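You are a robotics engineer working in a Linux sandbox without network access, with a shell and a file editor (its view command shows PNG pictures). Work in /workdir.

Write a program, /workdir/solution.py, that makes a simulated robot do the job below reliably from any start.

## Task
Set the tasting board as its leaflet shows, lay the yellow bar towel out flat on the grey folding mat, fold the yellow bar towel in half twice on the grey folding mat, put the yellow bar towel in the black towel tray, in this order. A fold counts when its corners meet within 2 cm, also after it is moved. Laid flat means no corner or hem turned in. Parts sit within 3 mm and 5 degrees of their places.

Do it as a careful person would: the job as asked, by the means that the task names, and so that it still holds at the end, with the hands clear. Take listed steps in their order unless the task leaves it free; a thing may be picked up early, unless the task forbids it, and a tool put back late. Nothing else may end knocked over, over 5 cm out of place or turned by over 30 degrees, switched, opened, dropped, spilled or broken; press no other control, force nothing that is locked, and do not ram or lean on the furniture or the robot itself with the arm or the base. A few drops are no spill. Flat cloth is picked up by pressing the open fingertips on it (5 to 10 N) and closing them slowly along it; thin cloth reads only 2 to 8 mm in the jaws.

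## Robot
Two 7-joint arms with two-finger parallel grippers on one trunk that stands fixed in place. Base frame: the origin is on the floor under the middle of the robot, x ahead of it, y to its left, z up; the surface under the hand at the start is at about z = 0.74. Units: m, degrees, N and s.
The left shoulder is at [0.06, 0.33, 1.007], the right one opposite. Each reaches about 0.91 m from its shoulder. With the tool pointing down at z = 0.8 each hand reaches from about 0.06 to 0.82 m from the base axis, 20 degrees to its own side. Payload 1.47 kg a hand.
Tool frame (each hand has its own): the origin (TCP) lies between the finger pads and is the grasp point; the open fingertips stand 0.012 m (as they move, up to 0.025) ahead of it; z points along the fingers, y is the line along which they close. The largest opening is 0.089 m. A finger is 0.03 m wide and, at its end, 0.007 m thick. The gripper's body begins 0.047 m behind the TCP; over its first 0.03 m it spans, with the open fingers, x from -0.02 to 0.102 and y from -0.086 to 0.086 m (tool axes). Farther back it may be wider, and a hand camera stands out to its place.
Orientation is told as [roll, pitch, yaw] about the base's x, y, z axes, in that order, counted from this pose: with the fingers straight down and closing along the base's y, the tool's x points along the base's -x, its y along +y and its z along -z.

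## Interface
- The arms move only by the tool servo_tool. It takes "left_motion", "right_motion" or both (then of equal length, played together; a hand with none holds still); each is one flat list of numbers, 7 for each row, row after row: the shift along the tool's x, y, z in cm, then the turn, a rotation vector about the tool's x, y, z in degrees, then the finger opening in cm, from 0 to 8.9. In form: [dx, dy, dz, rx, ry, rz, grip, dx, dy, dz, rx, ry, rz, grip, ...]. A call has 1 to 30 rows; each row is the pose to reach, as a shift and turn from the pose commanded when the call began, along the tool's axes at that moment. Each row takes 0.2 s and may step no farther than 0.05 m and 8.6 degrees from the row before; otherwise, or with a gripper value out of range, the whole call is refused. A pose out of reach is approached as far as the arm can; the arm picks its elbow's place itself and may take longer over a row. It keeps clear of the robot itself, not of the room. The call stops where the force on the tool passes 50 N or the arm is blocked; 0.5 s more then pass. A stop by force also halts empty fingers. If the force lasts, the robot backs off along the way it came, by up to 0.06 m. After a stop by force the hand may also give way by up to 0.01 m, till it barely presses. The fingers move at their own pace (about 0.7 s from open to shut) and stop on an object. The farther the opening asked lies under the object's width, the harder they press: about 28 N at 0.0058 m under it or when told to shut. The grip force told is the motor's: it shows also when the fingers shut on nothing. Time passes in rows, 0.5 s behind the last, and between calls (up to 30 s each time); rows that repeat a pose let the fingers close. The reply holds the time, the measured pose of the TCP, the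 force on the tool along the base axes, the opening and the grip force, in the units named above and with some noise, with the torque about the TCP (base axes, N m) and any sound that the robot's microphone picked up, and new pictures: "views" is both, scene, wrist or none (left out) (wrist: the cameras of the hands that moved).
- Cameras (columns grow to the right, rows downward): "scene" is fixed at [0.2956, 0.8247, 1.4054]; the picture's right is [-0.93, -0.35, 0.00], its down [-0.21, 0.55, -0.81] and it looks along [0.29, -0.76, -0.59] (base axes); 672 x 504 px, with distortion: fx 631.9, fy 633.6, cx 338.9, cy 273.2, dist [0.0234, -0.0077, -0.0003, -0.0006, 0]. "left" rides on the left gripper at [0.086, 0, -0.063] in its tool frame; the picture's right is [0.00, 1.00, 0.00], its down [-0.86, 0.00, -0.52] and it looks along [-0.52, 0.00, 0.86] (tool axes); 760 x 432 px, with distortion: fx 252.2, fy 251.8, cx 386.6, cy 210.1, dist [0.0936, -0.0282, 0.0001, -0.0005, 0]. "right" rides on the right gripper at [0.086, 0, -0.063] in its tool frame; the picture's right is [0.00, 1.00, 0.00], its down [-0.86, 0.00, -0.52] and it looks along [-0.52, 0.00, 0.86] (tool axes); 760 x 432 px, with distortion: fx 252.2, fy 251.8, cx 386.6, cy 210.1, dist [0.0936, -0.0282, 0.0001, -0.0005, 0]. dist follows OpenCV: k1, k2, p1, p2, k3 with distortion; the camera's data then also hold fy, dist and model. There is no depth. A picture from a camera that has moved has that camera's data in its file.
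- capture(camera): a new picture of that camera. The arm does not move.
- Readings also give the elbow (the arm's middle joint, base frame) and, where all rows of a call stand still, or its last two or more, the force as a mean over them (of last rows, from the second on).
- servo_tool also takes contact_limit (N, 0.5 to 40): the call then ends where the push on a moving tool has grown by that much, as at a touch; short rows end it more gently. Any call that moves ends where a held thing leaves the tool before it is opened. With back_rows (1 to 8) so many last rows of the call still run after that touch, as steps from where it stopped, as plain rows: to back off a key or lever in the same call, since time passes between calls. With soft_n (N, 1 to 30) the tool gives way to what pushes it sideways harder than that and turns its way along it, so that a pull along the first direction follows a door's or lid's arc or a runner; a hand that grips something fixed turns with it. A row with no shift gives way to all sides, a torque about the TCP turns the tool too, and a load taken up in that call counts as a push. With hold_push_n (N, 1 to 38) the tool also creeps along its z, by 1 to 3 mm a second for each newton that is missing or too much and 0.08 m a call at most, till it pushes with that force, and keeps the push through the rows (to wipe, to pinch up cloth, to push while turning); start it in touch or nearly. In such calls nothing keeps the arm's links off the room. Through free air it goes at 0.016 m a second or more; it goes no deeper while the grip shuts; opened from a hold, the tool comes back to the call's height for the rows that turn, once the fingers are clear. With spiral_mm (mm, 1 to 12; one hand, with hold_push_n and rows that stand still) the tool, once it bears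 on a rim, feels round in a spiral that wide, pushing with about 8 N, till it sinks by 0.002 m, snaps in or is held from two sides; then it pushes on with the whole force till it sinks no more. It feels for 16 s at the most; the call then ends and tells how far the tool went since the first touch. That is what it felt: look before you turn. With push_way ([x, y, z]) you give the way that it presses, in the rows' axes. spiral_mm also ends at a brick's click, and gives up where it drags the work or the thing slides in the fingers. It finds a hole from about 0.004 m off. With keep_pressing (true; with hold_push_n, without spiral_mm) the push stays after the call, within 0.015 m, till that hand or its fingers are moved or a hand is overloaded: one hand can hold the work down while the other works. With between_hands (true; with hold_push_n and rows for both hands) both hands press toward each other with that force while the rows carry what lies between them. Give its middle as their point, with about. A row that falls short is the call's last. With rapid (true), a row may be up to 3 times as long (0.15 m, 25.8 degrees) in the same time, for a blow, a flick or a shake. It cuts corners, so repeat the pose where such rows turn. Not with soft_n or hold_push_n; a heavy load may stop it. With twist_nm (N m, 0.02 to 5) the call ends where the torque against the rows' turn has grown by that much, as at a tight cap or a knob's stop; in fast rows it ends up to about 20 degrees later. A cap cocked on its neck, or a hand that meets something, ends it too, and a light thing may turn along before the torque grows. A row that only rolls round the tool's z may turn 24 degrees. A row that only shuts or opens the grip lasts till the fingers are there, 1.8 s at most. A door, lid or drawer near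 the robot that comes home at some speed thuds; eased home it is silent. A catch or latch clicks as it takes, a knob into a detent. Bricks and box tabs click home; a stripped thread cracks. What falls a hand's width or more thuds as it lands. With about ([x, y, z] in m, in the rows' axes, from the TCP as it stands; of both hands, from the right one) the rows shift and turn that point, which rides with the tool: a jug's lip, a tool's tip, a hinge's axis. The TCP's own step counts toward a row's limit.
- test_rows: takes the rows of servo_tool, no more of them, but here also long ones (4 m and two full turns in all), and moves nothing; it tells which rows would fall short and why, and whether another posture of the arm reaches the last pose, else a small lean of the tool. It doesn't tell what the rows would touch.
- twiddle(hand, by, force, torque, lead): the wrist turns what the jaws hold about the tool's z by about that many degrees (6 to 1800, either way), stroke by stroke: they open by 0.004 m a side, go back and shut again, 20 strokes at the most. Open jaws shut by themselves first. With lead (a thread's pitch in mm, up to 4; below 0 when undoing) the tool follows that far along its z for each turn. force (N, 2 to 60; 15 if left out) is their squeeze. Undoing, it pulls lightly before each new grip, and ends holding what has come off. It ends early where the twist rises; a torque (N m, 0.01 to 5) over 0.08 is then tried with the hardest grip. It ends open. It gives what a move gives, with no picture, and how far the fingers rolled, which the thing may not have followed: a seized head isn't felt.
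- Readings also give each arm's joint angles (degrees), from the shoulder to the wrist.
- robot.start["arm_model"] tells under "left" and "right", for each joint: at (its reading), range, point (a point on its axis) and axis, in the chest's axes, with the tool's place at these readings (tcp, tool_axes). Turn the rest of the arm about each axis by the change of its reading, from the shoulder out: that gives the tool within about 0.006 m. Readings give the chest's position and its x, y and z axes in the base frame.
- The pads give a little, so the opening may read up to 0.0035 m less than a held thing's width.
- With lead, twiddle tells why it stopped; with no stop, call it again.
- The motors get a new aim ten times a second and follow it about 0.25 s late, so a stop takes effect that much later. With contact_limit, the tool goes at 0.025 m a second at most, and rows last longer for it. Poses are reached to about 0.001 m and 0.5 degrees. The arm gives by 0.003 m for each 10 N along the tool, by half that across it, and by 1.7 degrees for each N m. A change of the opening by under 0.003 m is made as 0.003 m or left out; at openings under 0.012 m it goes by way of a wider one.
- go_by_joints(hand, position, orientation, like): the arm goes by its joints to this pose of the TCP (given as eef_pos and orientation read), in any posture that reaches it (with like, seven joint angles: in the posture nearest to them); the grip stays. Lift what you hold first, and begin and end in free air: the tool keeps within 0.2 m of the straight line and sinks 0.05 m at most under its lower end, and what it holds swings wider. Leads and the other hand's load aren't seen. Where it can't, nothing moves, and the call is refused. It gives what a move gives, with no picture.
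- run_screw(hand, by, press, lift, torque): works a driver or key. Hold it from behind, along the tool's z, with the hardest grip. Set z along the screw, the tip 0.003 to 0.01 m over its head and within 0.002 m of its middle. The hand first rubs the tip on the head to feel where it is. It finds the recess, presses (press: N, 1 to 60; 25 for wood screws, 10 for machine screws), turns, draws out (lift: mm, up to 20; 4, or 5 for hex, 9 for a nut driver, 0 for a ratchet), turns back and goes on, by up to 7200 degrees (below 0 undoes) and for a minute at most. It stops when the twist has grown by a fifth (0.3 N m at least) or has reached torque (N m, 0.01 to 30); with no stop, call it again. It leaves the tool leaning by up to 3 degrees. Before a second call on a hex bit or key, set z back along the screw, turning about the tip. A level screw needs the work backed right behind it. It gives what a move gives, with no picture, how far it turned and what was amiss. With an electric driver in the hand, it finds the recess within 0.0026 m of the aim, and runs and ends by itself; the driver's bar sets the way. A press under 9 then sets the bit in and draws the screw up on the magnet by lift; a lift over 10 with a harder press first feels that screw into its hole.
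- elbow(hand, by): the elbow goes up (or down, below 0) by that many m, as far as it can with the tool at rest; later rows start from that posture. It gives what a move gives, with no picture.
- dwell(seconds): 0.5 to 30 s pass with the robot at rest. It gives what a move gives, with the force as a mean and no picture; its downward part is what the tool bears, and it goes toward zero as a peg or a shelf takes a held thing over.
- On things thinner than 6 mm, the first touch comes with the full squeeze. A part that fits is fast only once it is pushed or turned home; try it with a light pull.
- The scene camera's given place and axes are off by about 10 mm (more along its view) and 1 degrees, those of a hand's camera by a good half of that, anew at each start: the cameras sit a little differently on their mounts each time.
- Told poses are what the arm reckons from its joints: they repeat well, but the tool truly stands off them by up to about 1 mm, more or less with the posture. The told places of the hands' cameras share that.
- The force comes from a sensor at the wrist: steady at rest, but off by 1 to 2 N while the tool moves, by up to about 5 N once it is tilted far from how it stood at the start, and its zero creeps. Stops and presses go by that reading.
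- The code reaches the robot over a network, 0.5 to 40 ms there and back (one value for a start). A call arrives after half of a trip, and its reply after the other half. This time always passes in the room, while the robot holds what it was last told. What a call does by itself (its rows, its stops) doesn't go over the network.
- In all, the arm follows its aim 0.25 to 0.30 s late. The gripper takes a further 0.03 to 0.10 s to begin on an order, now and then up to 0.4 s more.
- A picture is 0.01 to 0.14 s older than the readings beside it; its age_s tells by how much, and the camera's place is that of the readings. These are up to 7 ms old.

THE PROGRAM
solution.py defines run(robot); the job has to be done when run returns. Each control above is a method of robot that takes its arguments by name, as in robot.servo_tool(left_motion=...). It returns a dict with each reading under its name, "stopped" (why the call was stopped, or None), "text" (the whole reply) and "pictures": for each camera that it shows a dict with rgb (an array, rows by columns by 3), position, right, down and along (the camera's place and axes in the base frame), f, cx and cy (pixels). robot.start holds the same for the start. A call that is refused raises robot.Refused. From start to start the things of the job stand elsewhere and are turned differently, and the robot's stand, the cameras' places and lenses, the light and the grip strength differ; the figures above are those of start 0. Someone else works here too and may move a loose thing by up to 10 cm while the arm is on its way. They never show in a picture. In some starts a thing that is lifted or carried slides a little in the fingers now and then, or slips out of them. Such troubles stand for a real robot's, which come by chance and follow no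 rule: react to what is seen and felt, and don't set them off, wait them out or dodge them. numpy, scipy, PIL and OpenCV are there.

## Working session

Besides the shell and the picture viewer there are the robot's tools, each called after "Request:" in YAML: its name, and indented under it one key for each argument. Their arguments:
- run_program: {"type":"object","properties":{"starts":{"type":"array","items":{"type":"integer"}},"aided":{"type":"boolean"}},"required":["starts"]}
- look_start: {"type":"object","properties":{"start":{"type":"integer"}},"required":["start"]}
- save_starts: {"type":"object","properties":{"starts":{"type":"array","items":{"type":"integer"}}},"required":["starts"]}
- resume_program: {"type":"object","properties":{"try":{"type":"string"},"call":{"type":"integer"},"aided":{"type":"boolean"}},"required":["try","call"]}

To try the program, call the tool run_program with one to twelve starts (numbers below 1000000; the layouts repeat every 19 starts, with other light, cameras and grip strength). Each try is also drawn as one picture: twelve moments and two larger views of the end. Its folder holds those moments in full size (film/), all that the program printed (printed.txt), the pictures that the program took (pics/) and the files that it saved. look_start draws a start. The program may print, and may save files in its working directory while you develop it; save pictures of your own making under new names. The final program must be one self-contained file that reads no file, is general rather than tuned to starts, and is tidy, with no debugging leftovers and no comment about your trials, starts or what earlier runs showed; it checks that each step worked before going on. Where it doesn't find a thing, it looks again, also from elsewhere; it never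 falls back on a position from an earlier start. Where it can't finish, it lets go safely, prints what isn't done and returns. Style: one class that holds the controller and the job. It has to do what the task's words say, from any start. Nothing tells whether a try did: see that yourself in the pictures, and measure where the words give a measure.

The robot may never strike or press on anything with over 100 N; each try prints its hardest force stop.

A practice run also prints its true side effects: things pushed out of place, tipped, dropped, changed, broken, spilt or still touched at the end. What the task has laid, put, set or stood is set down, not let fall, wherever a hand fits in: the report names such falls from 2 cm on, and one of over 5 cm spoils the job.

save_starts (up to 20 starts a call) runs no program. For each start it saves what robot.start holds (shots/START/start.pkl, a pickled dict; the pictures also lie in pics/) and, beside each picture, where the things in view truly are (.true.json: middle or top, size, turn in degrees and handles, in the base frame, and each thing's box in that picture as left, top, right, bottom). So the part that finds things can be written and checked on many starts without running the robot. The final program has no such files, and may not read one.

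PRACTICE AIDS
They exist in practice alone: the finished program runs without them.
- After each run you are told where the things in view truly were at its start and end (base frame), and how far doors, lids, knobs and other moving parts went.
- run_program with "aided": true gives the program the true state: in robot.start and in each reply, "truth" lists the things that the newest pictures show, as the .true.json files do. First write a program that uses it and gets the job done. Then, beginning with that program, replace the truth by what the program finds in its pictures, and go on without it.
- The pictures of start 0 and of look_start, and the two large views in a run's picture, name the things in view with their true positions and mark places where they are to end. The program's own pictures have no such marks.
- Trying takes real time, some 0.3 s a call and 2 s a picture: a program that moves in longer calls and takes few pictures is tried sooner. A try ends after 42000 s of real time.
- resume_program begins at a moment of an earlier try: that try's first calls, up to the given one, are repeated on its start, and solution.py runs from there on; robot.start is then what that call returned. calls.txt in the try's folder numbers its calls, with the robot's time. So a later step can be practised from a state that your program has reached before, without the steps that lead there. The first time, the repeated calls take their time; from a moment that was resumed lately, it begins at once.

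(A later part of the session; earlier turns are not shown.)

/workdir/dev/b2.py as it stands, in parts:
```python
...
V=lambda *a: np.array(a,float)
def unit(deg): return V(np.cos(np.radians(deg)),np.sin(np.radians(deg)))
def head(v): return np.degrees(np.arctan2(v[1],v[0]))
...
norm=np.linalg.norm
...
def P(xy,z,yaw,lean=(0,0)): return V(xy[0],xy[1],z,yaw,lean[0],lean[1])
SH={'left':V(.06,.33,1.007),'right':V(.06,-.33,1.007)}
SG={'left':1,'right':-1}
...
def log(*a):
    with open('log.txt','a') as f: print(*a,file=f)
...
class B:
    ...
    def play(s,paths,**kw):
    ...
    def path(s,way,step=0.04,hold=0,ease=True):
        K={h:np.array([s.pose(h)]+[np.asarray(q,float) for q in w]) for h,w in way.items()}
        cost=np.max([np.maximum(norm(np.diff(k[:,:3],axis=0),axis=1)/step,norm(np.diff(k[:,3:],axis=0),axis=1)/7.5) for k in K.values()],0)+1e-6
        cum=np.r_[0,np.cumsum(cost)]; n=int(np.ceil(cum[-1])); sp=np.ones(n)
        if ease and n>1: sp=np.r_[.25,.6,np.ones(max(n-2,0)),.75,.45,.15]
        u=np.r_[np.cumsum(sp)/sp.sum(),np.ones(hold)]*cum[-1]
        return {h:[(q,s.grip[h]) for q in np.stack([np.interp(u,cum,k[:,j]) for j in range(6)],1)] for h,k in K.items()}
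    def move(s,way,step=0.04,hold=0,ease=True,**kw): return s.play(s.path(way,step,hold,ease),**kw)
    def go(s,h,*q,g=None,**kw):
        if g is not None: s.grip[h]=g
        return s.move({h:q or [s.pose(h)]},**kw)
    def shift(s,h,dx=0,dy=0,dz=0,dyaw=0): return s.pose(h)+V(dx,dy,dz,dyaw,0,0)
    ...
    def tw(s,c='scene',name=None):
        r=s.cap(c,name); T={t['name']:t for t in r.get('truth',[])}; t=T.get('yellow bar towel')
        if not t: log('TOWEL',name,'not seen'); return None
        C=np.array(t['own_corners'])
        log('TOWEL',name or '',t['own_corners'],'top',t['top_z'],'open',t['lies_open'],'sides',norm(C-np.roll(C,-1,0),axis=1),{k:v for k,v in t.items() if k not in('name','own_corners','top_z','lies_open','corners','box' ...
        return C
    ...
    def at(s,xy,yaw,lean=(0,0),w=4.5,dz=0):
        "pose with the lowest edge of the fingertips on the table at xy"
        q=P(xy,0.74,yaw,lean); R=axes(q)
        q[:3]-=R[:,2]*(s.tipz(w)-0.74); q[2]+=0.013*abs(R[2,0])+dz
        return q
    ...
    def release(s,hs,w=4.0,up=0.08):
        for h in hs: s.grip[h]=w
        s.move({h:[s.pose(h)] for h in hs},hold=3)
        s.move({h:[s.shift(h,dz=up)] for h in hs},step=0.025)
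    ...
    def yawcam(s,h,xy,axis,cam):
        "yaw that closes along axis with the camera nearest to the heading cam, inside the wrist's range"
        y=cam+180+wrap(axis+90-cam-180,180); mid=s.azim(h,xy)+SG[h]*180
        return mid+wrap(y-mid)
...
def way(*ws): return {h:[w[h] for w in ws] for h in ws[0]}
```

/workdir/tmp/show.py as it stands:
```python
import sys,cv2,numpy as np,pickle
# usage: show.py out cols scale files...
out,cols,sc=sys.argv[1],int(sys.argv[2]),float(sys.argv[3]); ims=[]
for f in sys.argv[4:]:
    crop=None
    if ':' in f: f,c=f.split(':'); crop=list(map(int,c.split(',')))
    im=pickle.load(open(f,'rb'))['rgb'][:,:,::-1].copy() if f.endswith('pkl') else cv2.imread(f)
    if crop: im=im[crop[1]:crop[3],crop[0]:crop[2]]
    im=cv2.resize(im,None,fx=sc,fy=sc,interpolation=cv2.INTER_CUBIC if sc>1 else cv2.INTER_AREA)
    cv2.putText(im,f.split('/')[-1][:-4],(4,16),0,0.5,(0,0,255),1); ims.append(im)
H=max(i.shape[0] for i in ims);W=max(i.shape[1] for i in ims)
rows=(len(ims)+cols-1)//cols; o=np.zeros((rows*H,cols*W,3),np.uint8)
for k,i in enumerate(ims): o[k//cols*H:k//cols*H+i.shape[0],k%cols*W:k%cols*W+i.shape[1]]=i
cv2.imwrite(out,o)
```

View /workdir/tmp/a.png

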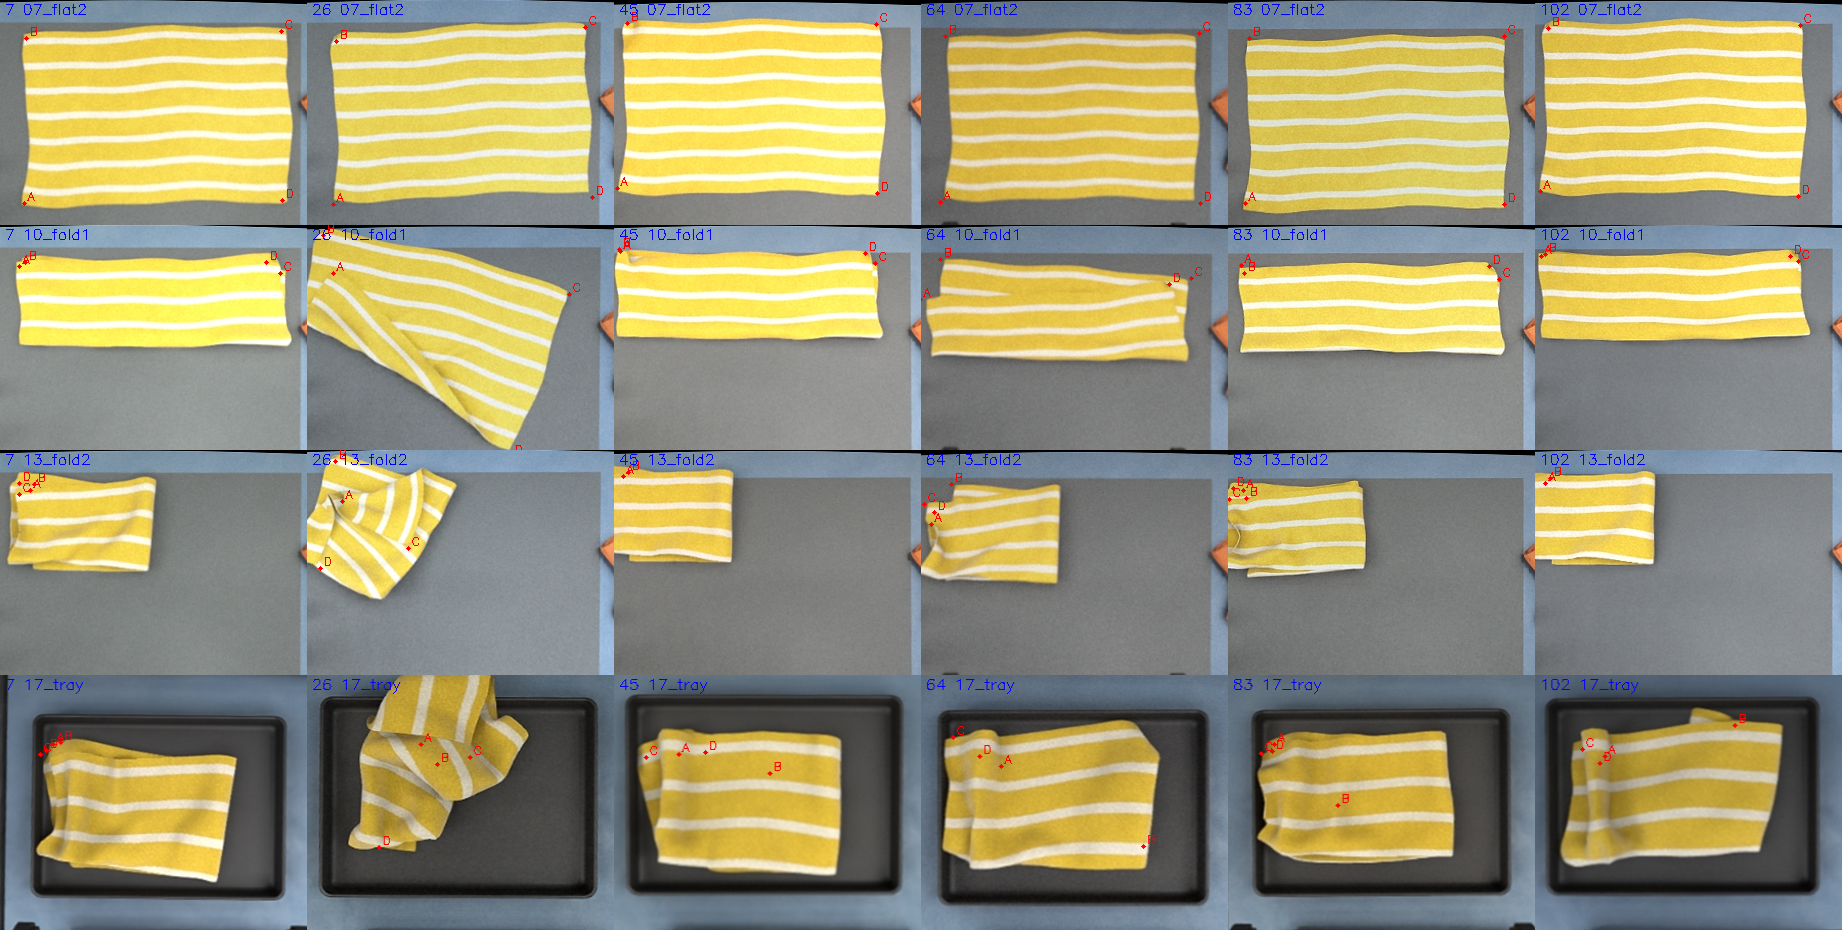

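```bash
cd /workdir; for s in 7 26 64; do echo == $s; awk '/TOWEL flat2/{f=1} f' runs/011_start$s/log.txt | grep -v '^{' | sed -e 's/ J \[.*//' -e 's/ sides.*//' -e 's/  */ /g' | awk -v s=$s 'NR>=6 && (s==7 || NR<22)' | cut -c1-150; done
```

```text
== 7
 l t 118.9 [ 0.264 0.033 0.765 45.4 0.282 0.143] err 0.0160 F [-0.4, -0.2, 0.7] w 0.0449 0.3
 l t 123.1 [ 0.265 0.032 0.766 45.9 0.285 -0.137] err 0.0018 F [-0.9, 1.1, 6.9] w 0.0021 21.7
 l t 123.8 [ 0.264 0.033 0.769 45.9 0.141 0.002] err 0.0036 F [-0.4, -0.1, -0.4] w 0.0021 21.5
 r t 125.3 [ 0.267 -0.364 0.766 -224.7 0.071 -0.07 ] err 0.0167 F [-0.4, 0.0, 1.1] w 0.0453 0.8
 r t 129.5 [ 0.268 -0.363 0.766 -224.5 -0.07 -0.071] err 0.0015 F [0.3, 2.3, 4.4] w 0.0016 21.9
 r t 130.2 [ 0.267 -0.363 0.772 -224.5 -0.14 -0.143] err 0.0015 F [-0.2, 1.0, 0.2] w 0.0016 22.5
TOWEL pinched [[0.26, 0.03, 0.752], [0.505, 0.041, 0.749], [0.509, -0.368, 0.741], [0.25, -0.347, 0.749]] top 0.761 open 0.97
 l t 135.0 [ 0.493 0.033 0.773 134.8 -0.071 -0.07 ] err 0.0006 F [-0.7, -0.3, 0.4] w 0.0021 21.9
 r t 135.0 [ 0.498 -0.36 0.773 -314.8 0.283 -0.14 ] err 0.0007 F [-0.2, 0.8, 0.3] w 0.0016 21.9
TOWEL laid [[0.497, 0.029, 0.756], [0.52, 0.039, 0.751], [0.502, -0.37, 0.741], [0.515, -0.342, 0.75]] top 0.762 open 0.5
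 l t 136.8 [ 0.493 0.033 0.773 134.8 -0.071 -0.07 ] err 0.0001 F [-0.6, -0.2, -0.7] w 0.0299 0.0
 r t 136.8 [ 0.497 -0.36 0.773 -314.8 0.213 -0.211] err 0.0001 F [-0.2, 0.4, 0.3] w 0.0297 0.1
 l t 139.1 [ 0.528 0.068 0.773 134.8 -0.071 -0.07 ] err 0.0007 F [-0.1, 0.0, 0.2] w 0.0299 0.1
 r t 139.1 [ 0.533 -0.396 0.773 -314.8 0.213 -0.211] err 0.0005 F [0.1, 0.3, 0.2] w 0.0297 0.1
 l t 140.9 [ 0.528 0.068 0.834 134.8 -0. -0.141] err 0.0007 F [-0.1, -0.1, -0.5] w 0.0299 0.1
 r t 140.9 [ 0.533 -0.396 0.833 -314.9 -0. 0.141] err 0.0009 F [0.0, 0.2, 0.0] w 0.0297 0.0
 l t 146.7 [ 0.449 0.249 1.05 200.1 0.282 0.103] err 0.0013 F [0.0, -0.6, -0.2] w 0.0888 0.1
 r t 146.7 [ 0.31 -0.149 1.058 -180.218 20.199 -0.173] err 0.0018 F [0.0, 0.2, 0.2] w 0.0888 0.1
TOWEL fold1 [[0.513, 0.049, 0.749], [0.52, 0.04, 0.75], [0.503, -0.369, 0.741], [0.52, -0.346, 0.751]] top 0.758 open 0.52
 r t 149.2 [ 0.452 -0.341 0.92 -180.4 -0.099 0.101] err 0.0005 F [-0.3, 0.5, 0.2] w 0.0888 0.0
 r t 151.2 [ 0.452 -0.342 0.774 -181. 0.096 -0.202] err 0.0006 F [-0.1, 0.2, -0.1] w 0.0547 0.1
 r t 152.7 [ 0.452 -0.341 0.764 -180.9 0.098 -0.102] err 0.0169 F [-0.1, 0.1, 1.2] w 0.0547 0.1
 r t 156.8 [ 0.453 -0.343 0.767 -180.9 -0.102 -0.098] err 0.0030 F [-0.6, -1.3, 7.9] w 0.0037 7.6
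 r t 157.6 [ 0.451 -0.342 0.77 -180.9 -0.2 0.003] err 0.0033 F [-0.4, 0.0, -0.1] w 0.0037 8.3
TOWEL pinched [[0.515, 0.028, 0.748], [0.521, 0.019, 0.75], [0.484, -0.374, 0.741], [0.51, -0.365, 0.764]] top 0.772 open 0.48
 r t 163.9 [ 0.457 0.01 0.781 -180.4 -0. -0. ] err 0.0011 F [0.3, 0.1, 0.6] w 0.0037 8.2
TOWEL laid [[0.514, 0.031, 0.749], [0.521, 0.021, 0.75], [0.497, -0.015, 0.749], [0.517, -0.011, 0.777]] top 0.783 open 0.24
 r t 165.5 [ 0.457 0.01 0.78 -180.4 -0. -0. ] err 0.0006 F [-0.1, 0.2, 0.0] w 0.0297 0.1
 r t 167.9 [ 0.458 0.059 0.781 -180.4 -0. -0. ] err 0.0003 F [0.0, 0.3, 0.1] w 0.0297 0.1
 r t 169.6 [ 0.458 0.059 0.841 -180.4 0.201 0.099] err 0.0002 F [0.0, 0.2, -0.1] w 0.0297 0.1
 l t 173.2 [ 0.45 0.25 1.05 200.1 0.282 0.103] err 0.0005 F [0.1, -0.4, -0.2] w 0.0888 0.1
 r t 173.2 [ 0.309 -0.149 1.06 -180.035 20. -0.204] err 0.0014 F [-0.1, 0.3, -0.2] w 0.0888 0.0
TOWEL fold2 [[0.515, 0.031, 0.742], [0.524, 0.025, 0.742], [0.509, 0.049, 0.754], [0.527, 0.049, 0.741]] top 0.766 open 0.28
 r t 175.8 [ 0.45 -0.351 1.049 -179.9 -0.1 0.2 ] err 0.0012 F [-0.3, 0.4, 0.0] w 0.0888 0.0
 l t 178.3 [ 0.458 0.013 0.95 179. -0.398 0.107] err 0.0012 F [-0.6, -0.3, -0.3] w 0.0888 0.0
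 l t 180.5 [ 0.459 0.015 0.77 179.5 -0.002 -0.2 ] err 0.0006 F [-0.3, -0.3, -0.3] w 0.0699 0.0
 l t 181.9 [ 0.459 0.014 0.762 179.5 -0.003 -0.3 ] err 0.0177 F [-0.3, -0.5, 1.0] w 0.0699 0.3
 l t 187.4 [ 0.461 0.013 0.768 179.399 0.497 -0.305] err 0.0070 F [1.0, 0.2, 8.0] w 0.0099 19.8
 l t 188.2 [ 0.459 0.014 0.769 179.4 0.2 -0.002] err 0.0058 F [0.1, -0.4, 1.5] w 0.0092 18.1
TOWEL pinched [[0.516, 0.025, 0.76], [0.516, 0.028, 0.758], [0.507, 0.034, 0.773], [0.52, 0.035, 0.742]] top 0.774 open 0.22
 l t 197.3 [ 0.621 0.196 0.979 179.9 -0. -0. ] err 0.0015 F [0.1, -0.2, -0.5] w 0.0087 17.3
TOWEL hang [[0.682, 0.204, 0.963], [0.68, 0.206, 0.962], [0.668, 0.216, 0.983], [0.683, 0.209, 0.944]] top 0.984 open 0.08
 l t 201.5 [ 0.619 0.384 0.778 179.9 -0.1 0. ] err 0.0012 F [0.2, -0.8, 0.8] w 0.0087 17.1
TOWEL laid [[0.68, 0.397, 0.763], [0.677, 0.4, 0.76], [0.664, 0.407, 0.781], [0.68, 0.401, 0.745]] top 0.784 open 0.23
 l t 203.3 [ 0.619 0.384 0.778 179.9 -0. -0. ] err 0.0002 F [0.5, -0.8, 0.3] w 0.04 0.1
 l t 205.2 [ 0.619 0.384 0.858 179.9 -0. -0. ] err 0.0002 F [-0.2, -0.3, -0.5] w 0.04 0.0
 l t 207.6 [ 0.561 0.305 0.98 180.082 20.1 -0.067] err 0.0010 F [-0.2, -0.6, -0.2] w 0.0888 0.0
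TOWEL tray [[0.683, 0.412, 0.746], [0.686, 0.405, 0.75], [0.673, 0.426, 0.751], [0.677, 0.42, 0.745]] top 0.779 open 0.26
== 26
 l t 117.5 [ 0.261 0.03 0.765 46.9 0.219 -0.205] err 0.0163 F [0.0, 0.2, 1.4] w 0.0451 0.2
 l t 121.9 [ 0.261 0.029 0.766 46.4 -0.072 0.069] err 0.0010 F [-0.5, 1.0, 7.2] w 0.0019 27.9
 l t 122.6 [ 0.261 0.03 0.77 46.4 -0.145 0.138] err 0.0018 F [-0.3, 0.1, -0.2] w 0.0019 28.0
 r t 124.1 [ 0.272 -0.368 0.765 -223.5 -0.073 0.069] err 0.0164 F [-0.5, -0.6, 2.3] w 0.0449 0.0
 r t 128.3 [ 0.273 -0.368 0.766 -223.6 0.134 0.286] err 0.0014 F [0.2, 1.5, 4.8] w 0.0 18.8
 r t 129.0 [ 0.271 -0.368 0.771 -223.6 0.066 0.214] err 0.0021 F [-0.2, -0.1, -0.1] w 0.0 18.7
TOWEL pinched [[0.258, 0.027, 0.752], [0.497, 0.046, 0.75], [0.506, -0.356, 0.741], [0.234, -0.353, 0.741]] top 0.753 open 0.99
 l t 133.6 [ 0.485 0.038 0.773 135.1 -0.071 -0.071] err 0.0002 F [0.1, -0.3, 0.0] w 0.0019 28.1
 r t 133.6 [ 0.494 -0.347 0.772 -314.799 -0.14 -0.425] err 0.0013 F [0.0, -0.2, 0.1] w 0.0 18.5
TOWEL laid [[0.488, 0.034, 0.755], [0.563, 0.055, 0.75], [0.469, -0.34, 0.741], [0.212, -0.248, 0.753]] top 0.767 open 0.77
 l t 135.2 [ 0.485 0.038 0.773 135.1 -0.071 -0.071] err 0.0001 F [0.0, -0.1, -0.2] w 0.03 0.1
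 r t 135.2 [ 0.494 -0.347 0.772 -314.799 -0.14 -0.425] err 0.0001 F [-0.1, -0.2, 0.1] w 0.03 0.0
 l t 136.9 [ 0.504 0.056 0.773 135.1 -0.071 -0.071] err 0.0006 F [0.1, -0.1, -0.2] w 0.03 0.1
 r t 136.9 [ 0.513 -0.365 0.772 -314.799 -0.14 -0.425] err 0.0008 F [-0.3, -0.1, 0.1] w 0.03 0.0
 l t 138.1 [ 0.504 0.056 0.768 135.1 -0.071 -0.071] err 0.0095 F [0.2, 0.0, 0.9] w 0.03 0.0
 r t 139.4 [ 0.513 -0.364 0.765 -314.7 -0.21 -0.355] err 0.0078 F [-0.2, 0.1, 0.7] w 0.03 0.1
== 64
 l t 116.2 [ 0.264 0.04 0.765 44.8 -0.142 -0.141] err 0.0162 F [-0.2, -0.1, 1.0] w 0.0453 0.1
 l t 120.3 [ 0.265 0.04 0.766 44.901 -0.001 -0.424] err 0.0017 F [-0.5, -0.6, 5.0] w 0.0021 27.6
 l t 121.1 [ 0.264 0.041 0.77 44.9 -0.142 -0.283] err 0.0030 F [-0.1, 0.0, 0.0] w 0.0021 27.8
 r t 122.6 [ 0.264 -0.359 0.765 -225.4 0.213 0.069] err 0.0165 F [0.4, -0.5, 1.4] w 0.0453 0.1
 r t 127.0 [ 0.263 -0.358 0.766 -225.3 0.141 -0.001] err 0.0013 F [0.9, 1.7, 5.8] w 0.0015 27.7
 r t 127.7 [ 0.263 -0.359 0.771 -225.3 0.07 -0.212] err 0.0016 F [0.4, -0.1, 0.3] w 0.0012 27.7
TOWEL pinched [[0.261, 0.039, 0.751], [0.508, 0.046, 0.749], [0.503, -0.362, 0.741], [0.243, -0.344, 0.742]] top 0.752 open 0.98
 l t 131.2 [ 0.465 0.037 0.812 122.9 0.222 0.025] err 0.0499 F [-0.3, -0.6, 0.3] w 0.0015 28.1
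 r t 131.2 [ 0.461 -0.356 0.812 -303.1 -0.138 -0.029] err 0.0493 F [-0.1, -0.7, 0.2] w 0.0 22.5
TOWEL laid [[0.467, 0.035, 0.794], [0.525, 0.049, 0.749], [0.495, -0.353, 0.741], [0.485, -0.317, 0.752]] top 0.794 open 0.57
 l t 133.1 [ 0.465 0.037 0.812 122.9 0.168 0.109] err 0.0003 F [-0.5, -0.3, 0.2] w 0.0297 0.1
 r t 133.1 [ 0.461 -0.356 0.812 -302.9 -0.054 -0.084] err 0.0003 F [0.3, -0.3, 0.5] w 0.03 0.0
 l t 135.4 [ 0.501 0.073 0.812 122.9 0.084 0.054] err 0.0002 F [-0.1, -0.3, 0.0] w 0.0297 0.1
 r t 135.4 [ 0.496 -0.391 0.812 -302.9 -0.138 -0.03 ] err 0.0007 F [0.3, -0.2, 0.3] w 0.03 0.0
 l t 137.2 [ 0.501 0.073 0.872 122.9 0.222 0.025] err 0.0005 F [-0.2, 0.1, 0.1] w 0.0297 0.0
 r t 137.2 [ 0.496 -0.391 0.872 -303. -0.054 -0.084] err 0.0007 F [0.7, -0.1, 0.4] w 0.03 0.1
```

```bash
cd /workdir; grep -n -i capture runs/011_start83/calls.txt | cut -c1-120; head -3 runs/011_start83/calls.txt | cut -c1-200; cat >> dev/b2.py <<'EOF'
def runno(): return int(os.path.basename(os.getcwd()).split('_')[0])
def scoop(s,h,tip,inw,yaw,depth,w=4.5,f=5,anchor=1.0,thick=0.0,n=7):
    "inner finger stands depth in from tip, along the heading inw"
    u=unit(inw); inner=V(*tip)+u*depth
    def pose(g,dz=0):
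        tilt=np.degrees(thick/max(g/100,.025))
        c=inner-u*(w/200+anchor*(g-w)/200)
        return s.at(c,yaw,u*tilt,w=w,dz=dz+thick/2)
    s.go(h,pose(w,.07),pose(w,.012),g=w)
    s.go(h,pose(w,-.015),step=0.004,contact_limit=2.0,ease=False)
    dz=s.pose(h)[2]-pose(w)[2]; gs=[w,w]+[w*(1-i/n) for i in range(1,n+1)]+[0,0]
    s.play({h:[(pose(g,dz),g) for g in gs]},hold_push_n=f)
    log('torque',s.last[h+'_ft_torque'])
    s.go(h,s.shift(h,dz=.007))
B.scoop=scoop
def smooth(b,out,spots=(.011,),w=3.0,lift=0.0):
    for h in out: b.grip[h]=w
    p={h:b.pose(h) for h in out}
    b.move({h:[p[h]] for h in out},hold=3)
    for d in spots:
        q={h:p[h]+V(*(unit(a)*(w/200+d)),lift,0,0,0) for h,a in out.items()}
        b.move({h:[b.pose(h)*V(1,1,0,1,1,1)+V(0,0,q[h][2],0,0,0),q[h]] for h in out},step=.01)
        for h in out: b.go(h,b.shift(h,dz=-.03),step=.004,contact_limit=3,ease=False)
    b.move({h:[b.shift(h,dz=.06)] for h in out},step=.025)
def over(b,c,name):
    b.grip[Rr]=b.grip[L]=8.9
    b.move({L:[b.shift(L,dz=.08),P((.45,.25),1.05,200)],Rr:[b.shift(Rr,dz=.08),P((c[0]-.06,c[1]),1.06,-180,(20,0))]},hold=2)
    return b.tw('right',name)
EOF
cat > solution.py <<'EOF'
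import sys; sys.path.insert(0,'/workdir/dev')
from b2 import *
def run(robot):
    k=runno()-12; mx,my=.37,-.15
    b=B(robot)
    C=b.tw('right','flat')[:,:2]
    depth=[.02,.028,.035][k%3]; w=depth*100+1.2
    ya={L:45,Rr:-225}
    b.move({L:[P(C[0],.92,45)],Rr:[P(C[3],.92,-225)]})
    b.scoop(L,C[0],-45,45,depth,w); b.tw(name='pA'); b.scoop(Rr,C[3],45,-225,depth,w); C1=b.tw(name='pD')[:,:2]
    src={h:b.pose(h) for h in SH}; o=depth*.707*.8; dst={L:C1[1]+V(-o,-o),Rr:C1[2]+V(-o,o)}
    top=.095
    ws=[{h:P(src[h][:2]+(dst[h]-src[h][:2])*u,.768+z,src[h][3]+SG[h]*90*u) for h in SH} for u,z in((.06,.03),(.35,top*.9),(.5,top),(.65,top*.9),(.93,.03),(1,.005))]
    b.move(way(*ws),step=.02); b.tw(name='laid')
    smooth(b,{L:45,Rr:-45})
    C=over(b,V(mx,my),'fold1')[:,:2]
    R2=(C[2]+C[3])/2; L2=(C[0]+C[1])/2; u=(L2-R2)/norm(L2-R2); nrm=V(-u[1],u[0]); 
    p=R2+nrm*.06
    y=b.yawcam(Rr,p,head(u),0)
    b.go(Rr,P(p,.92,y)); b.scoop(Rr,p,head(u),y,depth,w+.5,f=7,thick=.0015); C1=b.tw(name='pinched')[:,:2]
    s0=b.pose(Rr)[:2]; d0=(C1[0]+C1[1])/2+nrm*.06-u*depth*.8; top=.145
    b.go(Rr,*[P(s0+(d0-s0)*v,.768+z,y) for v,z in((.05,.03),(.35,top*.9),(.5,top),(.65,top*.9),(.93,.04),(1,.012))],step=.02); b.tw(name='laid')
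    smooth(b,{Rr:head(u)},spots=(.008,depth*.7),lift=.003)
    C=over(b,V(mx,my),'fold2')[:,:2]
EOF
```

```text
1:1 0.1 s capture
9:9 18.6 s capture
20:20 39.1 s capture
22:22 44.6 s capture
29:29 55.9 s capture
48:48 99.1 s capture
50:50 103.3 s capture
57:57 116.4 s capture
66:66 142.5 s capture
68:68 146.9 s capture
75:75 160.4 s capture
81:81 171.7 s capture
83:83 177.7 s capture
89:89 187.8 s capture
96:96 201.8 s capture
99:99 210.7 s capture
101:101 214.9 s capture
105:105 220.9 s capture
1 0.1 s capture
2 6.7 s servo_tool
3 8.0 s servo_tool
```

Request:
resume_program:
  try: "011_start83"
  call: 56
  aided: true

```text
start 83: the program ran to its end; ended at 185 s after 37 calls; force stops 0; side effects: none; picture: runs/012_start83/film.png
truly, at the start (base frame, m): tasting board middle [0.421, 0.279, 0.752], turned -91.0 degrees; orange tasting cup middle [0.309, 0.239, 0.766], turned 108.0 degrees; orange name sign middle [0.333, 0.335, 0.78], turned -93.0 degrees; green tasting cup middle [0.313, 0.411, 0.766], turned 69.0 degrees; green name sign middle [0.232, 0.25, 0.78], turned 50.0 degrees; purple tasting cup middle [0.257, 0.324, 0.766], turned 100.0 degrees; purple name sign middle [0.232, 0.141, 0.78], turned 171.0 degrees; cocoa shaker middle [0.306, 0.132, 0.769], turned -51.0 degrees; yellow bar towel middle [0.601, -0.068, 0.744], its own corners [[0.566, 0.121, 0.741], [0.628, -0.02, 0.743], [0.617, -0.151, 0.744], [0.56, 0.055, 0.742]], 44% lying open; grey folding mat top [0.37, -0.15, 0.74], turned 90.0 degrees; black towel tray inside top [0.62, 0.305, 0.744], turned 90.0 degrees; black towel tray middle [0.62, 0.305, 0.752], turned -90.0 degrees
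truly, at the end (base frame, m): tasting board middle [0.421, 0.279, 0.752], turned -91.0 degrees; orange tasting cup middle [0.309, 0.239, 0.766], turned 108.0 degrees; orange name sign middle [0.333, 0.335, 0.78], turned -93.0 degrees; green tasting cup middle [0.313, 0.411, 0.766], turned 69.0 degrees; green name sign middle [0.232, 0.25, 0.78], turned 50.0 degrees; purple tasting cup middle [0.257, 0.324, 0.766], turned 100.0 degrees; purple name sign middle [0.232, 0.141, 0.78], turned 171.0 degrees; cocoa shaker middle [0.306, 0.132, 0.769], turned -51.0 degrees; yellow bar towel middle [0.47, -0.065, 0.747], its own corners [[0.515, 0.047, 0.747], [0.52, 0.04, 0.746], [0.504, -0.103, 0.747], [0.519, 0.047, 0.747]], 30% lying open; grey folding mat top [0.37, -0.15, 0.74], turned 90.0 degrees; black towel tray inside top [0.62, 0.305, 0.744], turned 90.0 degrees; black towel tray middle [0.62, 0.305, 0.752], turned -90.0 degrees
```

Request:
resume_program:
  try: "011_start83"
  call: 56
  aided: true

```text
start 83: the program ran to its end; ended at 184 s after 37 calls; force stops 0; side effects: none; picture: runs/013_start83/film.png
truly, at the start (base frame, m): tasting board middle [0.421, 0.279, 0.752], turned -91.0 degrees; orange tasting cup middle [0.309, 0.239, 0.766], turned 108.0 degrees; orange name sign middle [0.333, 0.335, 0.78], turned -93.0 degrees; green tasting cup middle [0.313, 0.411, 0.766], turned 69.0 degrees; green name sign middle [0.232, 0.25, 0.78], turned 50.0 degrees; purple tasting cup middle [0.257, 0.324, 0.766], turned 100.0 degrees; purple name sign middle [0.232, 0.141, 0.78], turned 171.0 degrees; cocoa shaker middle [0.306, 0.132, 0.769], turned -51.0 degrees; yellow bar towel middle [0.601, -0.068, 0.744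], its own corners [[0.566, 0.121, 0.741], [0.628, -0.02, 0.743], [0.617, -0.151, 0.744], [0.56, 0.055, 0.742]], 44% lying open; grey folding mat top [0.37, -0.15, 0.74], turned 90.0 degrees; black towel tray inside top [0.62, 0.305, 0.744], turned 90.0 degrees; black towel tray middle [0.62, 0.305, 0.752], turned -90.0 degrees
truly, at the end (base frame, m): tasting board middle [0.421, 0.279, 0.752], turned -91.0 degrees; orange tasting cup middle [0.309, 0.239, 0.766], turned 108.0 degrees; orange name sign middle [0.333, 0.335, 0.78], turned -93.0 degrees; green tasting cup middle [0.313, 0.411, 0.766], turned 69.0 degrees; green name sign middle [0.232, 0.25, 0.78], turned 50.0 degrees; purple tasting cup middle [0.257, 0.324, 0.766], turned 100.0 degrees; purple name sign middle [0.232, 0.141, 0.78], turned 171.0 degrees; cocoa shaker middle [0.306, 0.132, 0.769], turned -51.0 degrees; yellow bar towel middle [0.409, -0.064, 0.746], its own corners [[0.408, 0.03, 0.743], [0.504, 0.038, 0.747], [0.47, -0.056, 0.752], [0.39, 0.043, 0.741]], 35% lying open; grey folding mat top [0.37, -0.15, 0.74], turned 90.0 degrees; black towel tray inside top [0.62, 0.305, 0.744], turned 90.0 degrees; black towel tray middle [0.62, 0.305, 0.752], turned -90.0 degrees
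```

```bash
cd /workdir; ls runs | tail -3; cat > tmp/lg.sh <<'EOF'
# lg.sh dir : compact log
grep -v '^{' $1/log.txt | sed -e 's/ J \[.*//' -e 's/ sides.*//' -e 's/  */ /g' -e 's/ err [0-9.]*//' | awk '/TOWEL|!!/{if(p)print p; p=""; print; next} /torque/{print p; p=""; next} {p=$0}' | cut -c1-170
EOF
for d in runs/012* runs/013*; do echo == $d; sh tmp/lg.sh $d; done
```

```text
011_start83
012_start83
013_start83
== runs/012_start83
TOWEL flat [[0.254, 0.052, 0.748], [0.519, 0.045, 0.747], [0.521, -0.363, 0.741], [0.252, -0.363, 0.741]] top 0.748 open 0.99
 l t 128.0 [ 0.269 0.038 0.766 45. 0.071 -0.071] F [-1.3, 0.4, 4.7] w 0.0015 26.7
 l t 128.8 [ 0.268 0.039 0.771 45. 0.071 0.071] F [-0.2, -0.2, -0.4] w 0.0015 26.8
TOWEL pA [[0.268, 0.039, 0.75], [0.519, 0.045, 0.747], [0.522, -0.363, 0.741], [0.25, -0.36, 0.741]] top 0.752 open 0.98
 r t 136.2 [ 0.265 -0.349 0.766 -224.8 0.283 -0.14 ] F [-0.4, -0.2, 6.0] w 0.0025 3.5
 r t 136.9 [ 0.265 -0.349 0.771 -224.8 0.283 -0.14 ] F [0.0, -0.1, -0.1] w 0.0025 3.6
TOWEL pD [[0.269, 0.039, 0.75], [0.519, 0.041, 0.747], [0.519, -0.369, 0.741], [0.262, -0.347, 0.745]] top 0.751 open 0.98
 r t 141.3 [ 0.508 -0.358 0.773 -314.6 -0.002 0.283] F [0.2, 0.3, 0.3] w 0.0025 2.6
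TOWEL laid [[0.509, 0.03, 0.752], [0.519, 0.037, 0.748], [0.528, -0.37, 0.741], [0.512, -0.353, 0.744]] top 0.759 open 0.51
 r t 154.9 [ 0.31 -0.15 1.06 -179.9 20. 0.035] F [0.1, -0.1, -0.1] w 0.0887 0.0
TOWEL fold1 [[0.518, 0.045, 0.75], [0.521, 0.038, 0.748], [0.528, -0.371, 0.741], [0.521, -0.362, 0.754]] top 0.758 open 0.51
 r t 164.0 [ 0.465 -0.35 0.767 -179.5 -0.032 3.7 ] F [0.4, -1.9, 8.1] w 0.0051 2.5
 r t 165.3 [ 0.463 -0.349 0.77 -179.506 -0.232 3.698] F [0.2, 0.1, 0.5] w 0.0025 26.8
TOWEL pinched [[0.517, 0.045, 0.75], [0.52, 0.038, 0.748], [0.525, -0.368, 0.741], [0.512, -0.361, 0.748]] top 0.759 open 0.5
 r t 171.3 [ 0.46 0.024 0.779 -179.6 0.1 0.001] F [0.2, -0.3, 0.2] w 0.0025 27.2
TOWEL laid [[0.516, 0.048, 0.75], [0.519, 0.04, 0.748], [0.507, -0.105, 0.762], [0.498, -0.002, 0.762]] top 0.776 open 0.3
 r t 184.9 [ 0.31 -0.15 1.06 -179.818 20.2 -0.032] F [0.4, 0.0, 0.1] w 0.0887 0.0
TOWEL fold2 [[0.515, 0.047, 0.747], [0.52, 0.04, 0.746], [0.504, -0.103, 0.747], [0.519, 0.047, 0.747]] top 0.771 open 0.3
== runs/013_start83
TOWEL flat [[0.254, 0.052, 0.748], [0.519, 0.045, 0.747], [0.521, -0.363, 0.741], [0.252, -0.363, 0.741]] top 0.748 open 0.99
 l t 128.0 [ 0.275 0.032 0.766 44.9 0. 0.141] F [-1.5, 0.8, 6.8] w 0.0011 22.9
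 l t 128.8 [ 0.274 0.033 0.771 44.9 0.071 0.212] F [-0.2, 0.0, -0.2] w 0.0011 23.0
TOWEL pA [[0.274, 0.033, 0.748], [0.518, 0.045, 0.747], [0.521, -0.363, 0.741], [0.251, -0.361, 0.741]] top 0.749 open 0.98
 r t 136.2 [ 0.271 -0.343 0.766 -224.9 -0.213 0.212] F [-0.5, -0.6, 4.3] w 0.0021 26.8
 r t 137.0 [ 0.271 -0.343 0.771 -224.9 -0.213 0.212] F [0.3, -0.2, 0.0] w 0.0021 27.0
TOWEL pD [[0.274, 0.032, 0.748], [0.517, 0.044, 0.747], [0.522, -0.365, 0.741], [0.269, -0.342, 0.746]] top 0.755 open 0.97
 r t 139.9 [ 0.425 -0.347 0.852 -283.4 -0.167 -0.269] F [0.2, -0.2, -0.4] w 0.0021 26.0
TOWEL laid [[0.409, 0.028, 0.743], [0.504, 0.037, 0.747], [0.557, -0.365, 0.741], [0.425, -0.345, 0.826]] top 0.836 open 0.68
 r t 154.6 [ 0.31 -0.15 1.06 -180.283 19.8 -0.002] F [0.5, -0.1, 0.2] w 0.0887 0.0
TOWEL fold1 [[0.409, 0.028, 0.743], [0.504, 0.037, 0.747], [0.557, -0.365, 0.741], [0.426, -0.354, 0.751]] top 0.763 open 0.72
 r t 163.7 [ 0.431 -0.339 0.767 -175.091 0.008 3.413] F [1.2, -0.7, 6.5] w 0.0032 19.6
 r t 164.4 [ 0.43 -0.339 0.771 -175.097 -0.182 3.296] F [0.1, -0.2, 0.0] w 0.0032 19.8
TOWEL pinched [[0.408, 0.027, 0.743], [0.503, 0.037, 0.747], [0.544, -0.369, 0.741], [0.422, -0.338, 0.756]] top 0.773 open 0.68
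 r t 170.2 [ 0.398 0.005 0.781 -174.9 -0.117 0.19 ] F [0.2, -0.2, 0.4] w 0.0032 19.8
TOWEL laid [[0.407, 0.03, 0.743], [0.504, 0.038, 0.747], [0.473, -0.053, 0.759], [0.39, 0.005, 0.766]] top 0.79 open 0.33
 r t 184.1 [ 0.31 -0.15 1.06 -179.718 20.1 0.003] F [0.3, 0.0, 0.1] w 0.0883 0.1
TOWEL fold2 [[0.408, 0.03, 0.743], [0.504, 0.038, 0.747], [0.47, -0.056, 0.752], [0.39, 0.043, 0.741]] top 0.775 open 0.35
```

```bash
cd /workdir; cat > solution.py <<'EOF'
import sys; sys.path.insert(0,'/workdir/dev')
from b2 import *
def staged(s,h,tip,inw,yaw,depth,w,f,anchor,name):
    u=unit(inw); inner=V(*tip)+u*depth
    def pose(g,dz=0): return s.at(inner-u*(w/200+anchor*(g-w)/200),yaw,w=w,dz=dz)
    s.go(h,pose(w,.09),pose(w,.012),g=w)
    s.go(h,pose(w,-.015),step=0.004,contact_limit=2.0,ease=False)
    g0=w
    for g in (w,3.0,2.0,1.3,0):
        dz=s.pose(h)[2]-pose(w)[2]
        s.play({h:[(pose(x,dz),x) for x in (g0,(g0+g)/2 if g else 0,g,g,g)]},hold_push_n=f,keep_pressing=True); g0=g
        s.tw(h,name+'%g'%g)
    s.go(h,s.shift(h,dz=.04)); s.tw(h,name+'up')
    s.go(h,s.shift(h,dz=-.035)); s.release([h],4)
def run(robot):
    b=B(robot)
    C=b.tw('right','flat')[:,:2]
    b.go(Rr,P(C[3],.92,-225))
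    staged(b,Rr,C[3],45,-225,.035,4.6,5,1,'anch')
    C=b.tw('right','flat')[:,:2]
    staged(b,Rr,C[2],135,-135,.035,4.6,5,0,'sym')
    C=b.tw('right','flat')[:,:2]
    staged(b,Rr,(C[2]+C[3])/2,90,-180,.035,4.6,5,1,'edge')
EOF
```

```text
(no output)
```

Request:
resume_program:
  try: "011_start83"
  call: 56
  aided: true

```text
start 83: the program ran to its end; ended at 177 s after 55 calls; force stops 0; side effects: none; picture: runs/014_start83/film.png
truly, at the start (base frame, m): tasting board middle [0.421, 0.279, 0.752], turned -91.0 degrees; orange tasting cup middle [0.309, 0.239, 0.766], turned 108.0 degrees; orange name sign middle [0.333, 0.335, 0.78], turned -93.0 degrees; green tasting cup middle [0.313, 0.411, 0.766], turned 69.0 degrees; green name sign middle [0.232, 0.25, 0.78], turned 50.0 degrees; purple tasting cup middle [0.257, 0.324, 0.766], turned 100.0 degrees; purple name sign middle [0.232, 0.141, 0.78], turned 171.0 degrees; cocoa shaker middle [0.306, 0.132, 0.769], turned -51.0 degrees; yellow bar towel middle [0.601, -0.068, 0.744], its own corners [[0.566, 0.121, 0.741], [0.628, -0.02, 0.743], [0.617, -0.151, 0.744], [0.56, 0.055, 0.742]], 44% lying open; grey folding mat top [0.37, -0.15, 0.74], turned 90.0 degrees; black towel tray inside top [0.62, 0.305, 0.744], turned 90.0 degrees; black towel tray middle [0.62, 0.305, 0.752], turned -90.0 degrees
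truly, at the end (base frame, m): tasting board middle [0.421, 0.279, 0.752], turned -91.0 degrees; orange tasting cup middle [0.309, 0.239, 0.766], turned 108.0 degrees; orange name sign middle [0.333, 0.335, 0.78], turned -93.0 degrees; green tasting cup middle [0.313, 0.411, 0.766], turned 69.0 degrees; green name sign middle [0.232, 0.25, 0.78], turned 50.0 degrees; purple tasting cup middle [0.257, 0.324, 0.766], turned 100.0 degrees; purple name sign middle [0.232, 0.141, 0.78], turned 171.0 degrees; cocoa shaker middle [0.306, 0.132, 0.769], turned -51.0 degrees; yellow bar towel middle [0.402, -0.182, 0.742], its own corners [[0.263, 0.025, 0.748], [0.527, 0.023, 0.747], [0.522, -0.382, 0.741], [0.277, -0.383, 0.741]], 96% lying open; grey folding mat top [0.37, -0.15, 0.74], turned 90.0 degrees; black towel tray inside top [0.62, 0.305, 0.744], turned 90.0 degrees; orange t-shirt middle [0.368, -0.527, 0.749], its own corners (two of the hem, then the upper outer ends) [[0.396, -0.511, 0.748], [0.47, -0.43, 0.753], [0.453, -0.751, 0.741], [0.466, -0.455, 0.747]], the middle of its top edge [0.489, -0.494, 0.742], 45% lying open; black towel tray middle [0.62, 0.305, 0.752], turned -90.0 degrees; folded orange t-shirt middle [0.66, -0.674, 0.771], turned -89.0 degrees; folded orange t-shirt middle [0.67, -0.67, 0.75], turned -91.0 degrees
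```

```bash
cd /workdir; sh tmp/lg.sh runs/014* | cut -c1-130; python tmp/show.py tmp/a.png 6 1.7 $(ls runs/014*/cap_* | grep -v flat | sed 's/$/:296,170,476,330/')
```

```text
TOWEL flat [[0.254, 0.052, 0.748], [0.519, 0.045, 0.747], [0.521, -0.363, 0.741], [0.252, -0.363, 0.741]] top 0.748 open 0.99
 r t 125.2 [ 0.261 -0.354 0.765 -225.3 -0.071 -0.07 ] F [-0.4, 0.4, 4.8] w 0.0464 0.2
TOWEL anch4.6 [[0.254, 0.052, 0.748], [0.519, 0.045, 0.747], [0.521, -0.363, 0.741], [0.252, -0.362, 0.741]] top 0.748 open 0.99
 r t 126.8 [ 0.266 -0.35 0.765 -224.799 0.354 -0.069] F [-0.4, 0.3, 5.6] w 0.0304 0.7
TOWEL anch3 [[0.252, 0.05, 0.748], [0.517, 0.044, 0.747], [0.524, -0.364, 0.741], [0.257, -0.359, 0.741]] top 0.75 open 1.0
 r t 128.4 [ 0.27 -0.345 0.766 -225. -0.071 0.071] F [-0.5, -0.3, 4.4] w 0.0192 0.1
TOWEL anch2 [[0.252, 0.05, 0.748], [0.517, 0.043, 0.747], [0.523, -0.365, 0.741], [0.264, -0.351, 0.741]] top 0.752 open 1.0
 r t 130.0 [ 0.272 -0.343 0.766 -225.001 -0. -0.424] F [-0.6, 0.0, 4.7] w 0.0131 0.0
TOWEL anch1.3 [[0.252, 0.05, 0.748], [0.517, 0.043, 0.747], [0.523, -0.366, 0.741], [0.266, -0.343, 0.741]] top 0.752 open 1.0
 r t 131.6 [ 0.277 -0.339 0.766 -225. 0.141 0.141] F [0.7, -0.4, 4.0] w 0.0029 5.4
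TOWEL anch0 [[0.252, 0.049, 0.748], [0.516, 0.042, 0.747], [0.522, -0.367, 0.741], [0.274, -0.336, 0.743]] top 0.753 open 0.99
 r t 133.3 [ 0.277 -0.338 0.805 -224.999 -0.354 0.071] F [0.6, 0.1, -0.2] w 0.0029 5.4
TOWEL anchup [[0.252, 0.049, 0.748], [0.516, 0.042, 0.747], [0.521, -0.367, 0.741], [0.274, -0.335, 0.782]] top 0.791 open 0.99
 r t 137.8 [ 0.276 -0.338 0.85 -225. 0. 0.141] F [0.2, -0.3, 0.2] w 0.0395 0.0
TOWEL flat [[0.252, 0.049, 0.748], [0.516, 0.042, 0.747], [0.521, -0.367, 0.741], [0.259, -0.351, 0.741]] top 0.753 open 1.0
 r t 144.8 [ 0.513 -0.358 0.765 -134.701 0.424 0.144] F [0.2, 0.2, 3.8] w 0.046 0.4
TOWEL sym4.6 [[0.252, 0.049, 0.748], [0.516, 0.042, 0.747], [0.522, -0.367, 0.741], [0.259, -0.351, 0.741]] top 0.753 open 1.0
 r t 146.8 [ 0.512 -0.358 0.767 -135. 0.141 -0. ] F [-0.1, 0.9, 5.7] w 0.03 1.3
TOWEL sym3 [[0.254, 0.044, 0.748], [0.517, 0.039, 0.747], [0.524, -0.367, 0.741], [0.262, -0.356, 0.741]] top 0.752 open 0.99
 r t 148.6 [ 0.512 -0.359 0.767 -134.8 -0.07 -0.071] F [0.3, 1.0, 4.1] w 0.0192 0.5
TOWEL sym2 [[0.256, 0.038, 0.748], [0.52, 0.034, 0.747], [0.52, -0.364, 0.741], [0.266, -0.363, 0.741]] top 0.752 open 0.99
 r t 150.4 [ 0.512 -0.359 0.767 -135.2 0.071 0.212] F [0.2, 0.8, 4.2] w 0.0127 0.9
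TOWEL sym1.3 [[0.259, 0.033, 0.748], [0.522, 0.031, 0.747], [0.518, -0.362, 0.741], [0.27, -0.368, 0.741]] top 0.752 open 1.0
 r t 152.6 [ 0.513 -0.359 0.766 -134.9 0.071 -0.071] F [0.4, -0.5, 5.5] w 0.0021 26.7
TOWEL sym0 [[0.262, 0.027, 0.748], [0.525, 0.026, 0.747], [0.515, -0.357, 0.741], [0.275, -0.374, 0.741]] top 0.752 open 0.98
 r t 154.2 [ 0.512 -0.359 0.804 -135. -0.141 -0.141] F [0.3, 0.1, 0.1] w 0.0021 26.8
TOWEL symup [[0.263, 0.025, 0.748], [0.527, 0.023, 0.747], [0.514, -0.358, 0.779], [0.276, -0.376, 0.741]] top 0.79 open 0.98
 r t 158.8 [ 0.512 -0.36 0.849 -134.899 0.001 -0.566] F [0.0, -0.1, -0.1] w 0.0401 0.0
TOWEL flat [[0.263, 0.025, 0.748], [0.527, 0.023, 0.747], [0.536, -0.379, 0.741], [0.276, -0.376, 0.741]] top 0.752 open 0.99
 r t 164.6 [ 0.406 -0.366 0.767 -180. -0.1 -0.1 ] F [-0.8, 0.0, 5.4] w 0.0464 1.2
TOWEL edge4.6 [[0.263, 0.025, 0.748], [0.527, 0.023, 0.747], [0.536, -0.379, 0.741], [0.276, -0.376, 0.741]] top 0.752 open 0.99
 r t 166.2 [ 0.407 -0.359 0.768 -180.1 0. 0.1 ] F [0.3, -1.5, 5.4] w 0.0308 1.3
TOWEL edge3 [[0.263, 0.025, 0.748], [0.527, 0.023, 0.747], [0.535, -0.38, 0.741], [0.278, -0.377, 0.741]] top 0.752 open 0.98
 r t 167.8 [ 0.406 -0.353 0.769 -180.2 0.4 0.099] F [0.6, -1.3, 4.9] w 0.0203 0.6
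TOWEL edge2 [[0.264, 0.025, 0.748], [0.527, 0.023, 0.747], [0.533, -0.382, 0.741], [0.278, -0.378, 0.741]] top 0.755 open 0.97
 r t 169.4 [ 0.406 -0.348 0.769 -179.7 -0.099 -0.101] F [0.7, -1.1, 4.8] w 0.0127 0.5
TOWEL edge1.3 [[0.264, 0.025, 0.748], [0.527, 0.023, 0.747], [0.531, -0.383, 0.741], [0.279, -0.379, 0.741]] top 0.755 open 0.96
 r t 171.0 [ 0.406 -0.342 0.767 -179.901 -0.3 0.199] F [0.0, -1.1, 5.5] w 0.0025 26.7
TOWEL edge0 [[0.264, 0.025, 0.748], [0.527, 0.023, 0.747], [0.527, -0.382, 0.741], [0.281, -0.38, 0.741]] top 0.755 open 0.95
 r t 172.6 [ 0.405 -0.342 0.805 -179.901 -0.301 0.299] F [0.4, -0.1, -0.1] w 0.0025 26.8
TOWEL edgeup [[0.263, 0.025, 0.748], [0.527, 0.023, 0.747], [0.509, -0.379, 0.741], [0.293, -0.383, 0.741]] top 0.793 open 0.93
```

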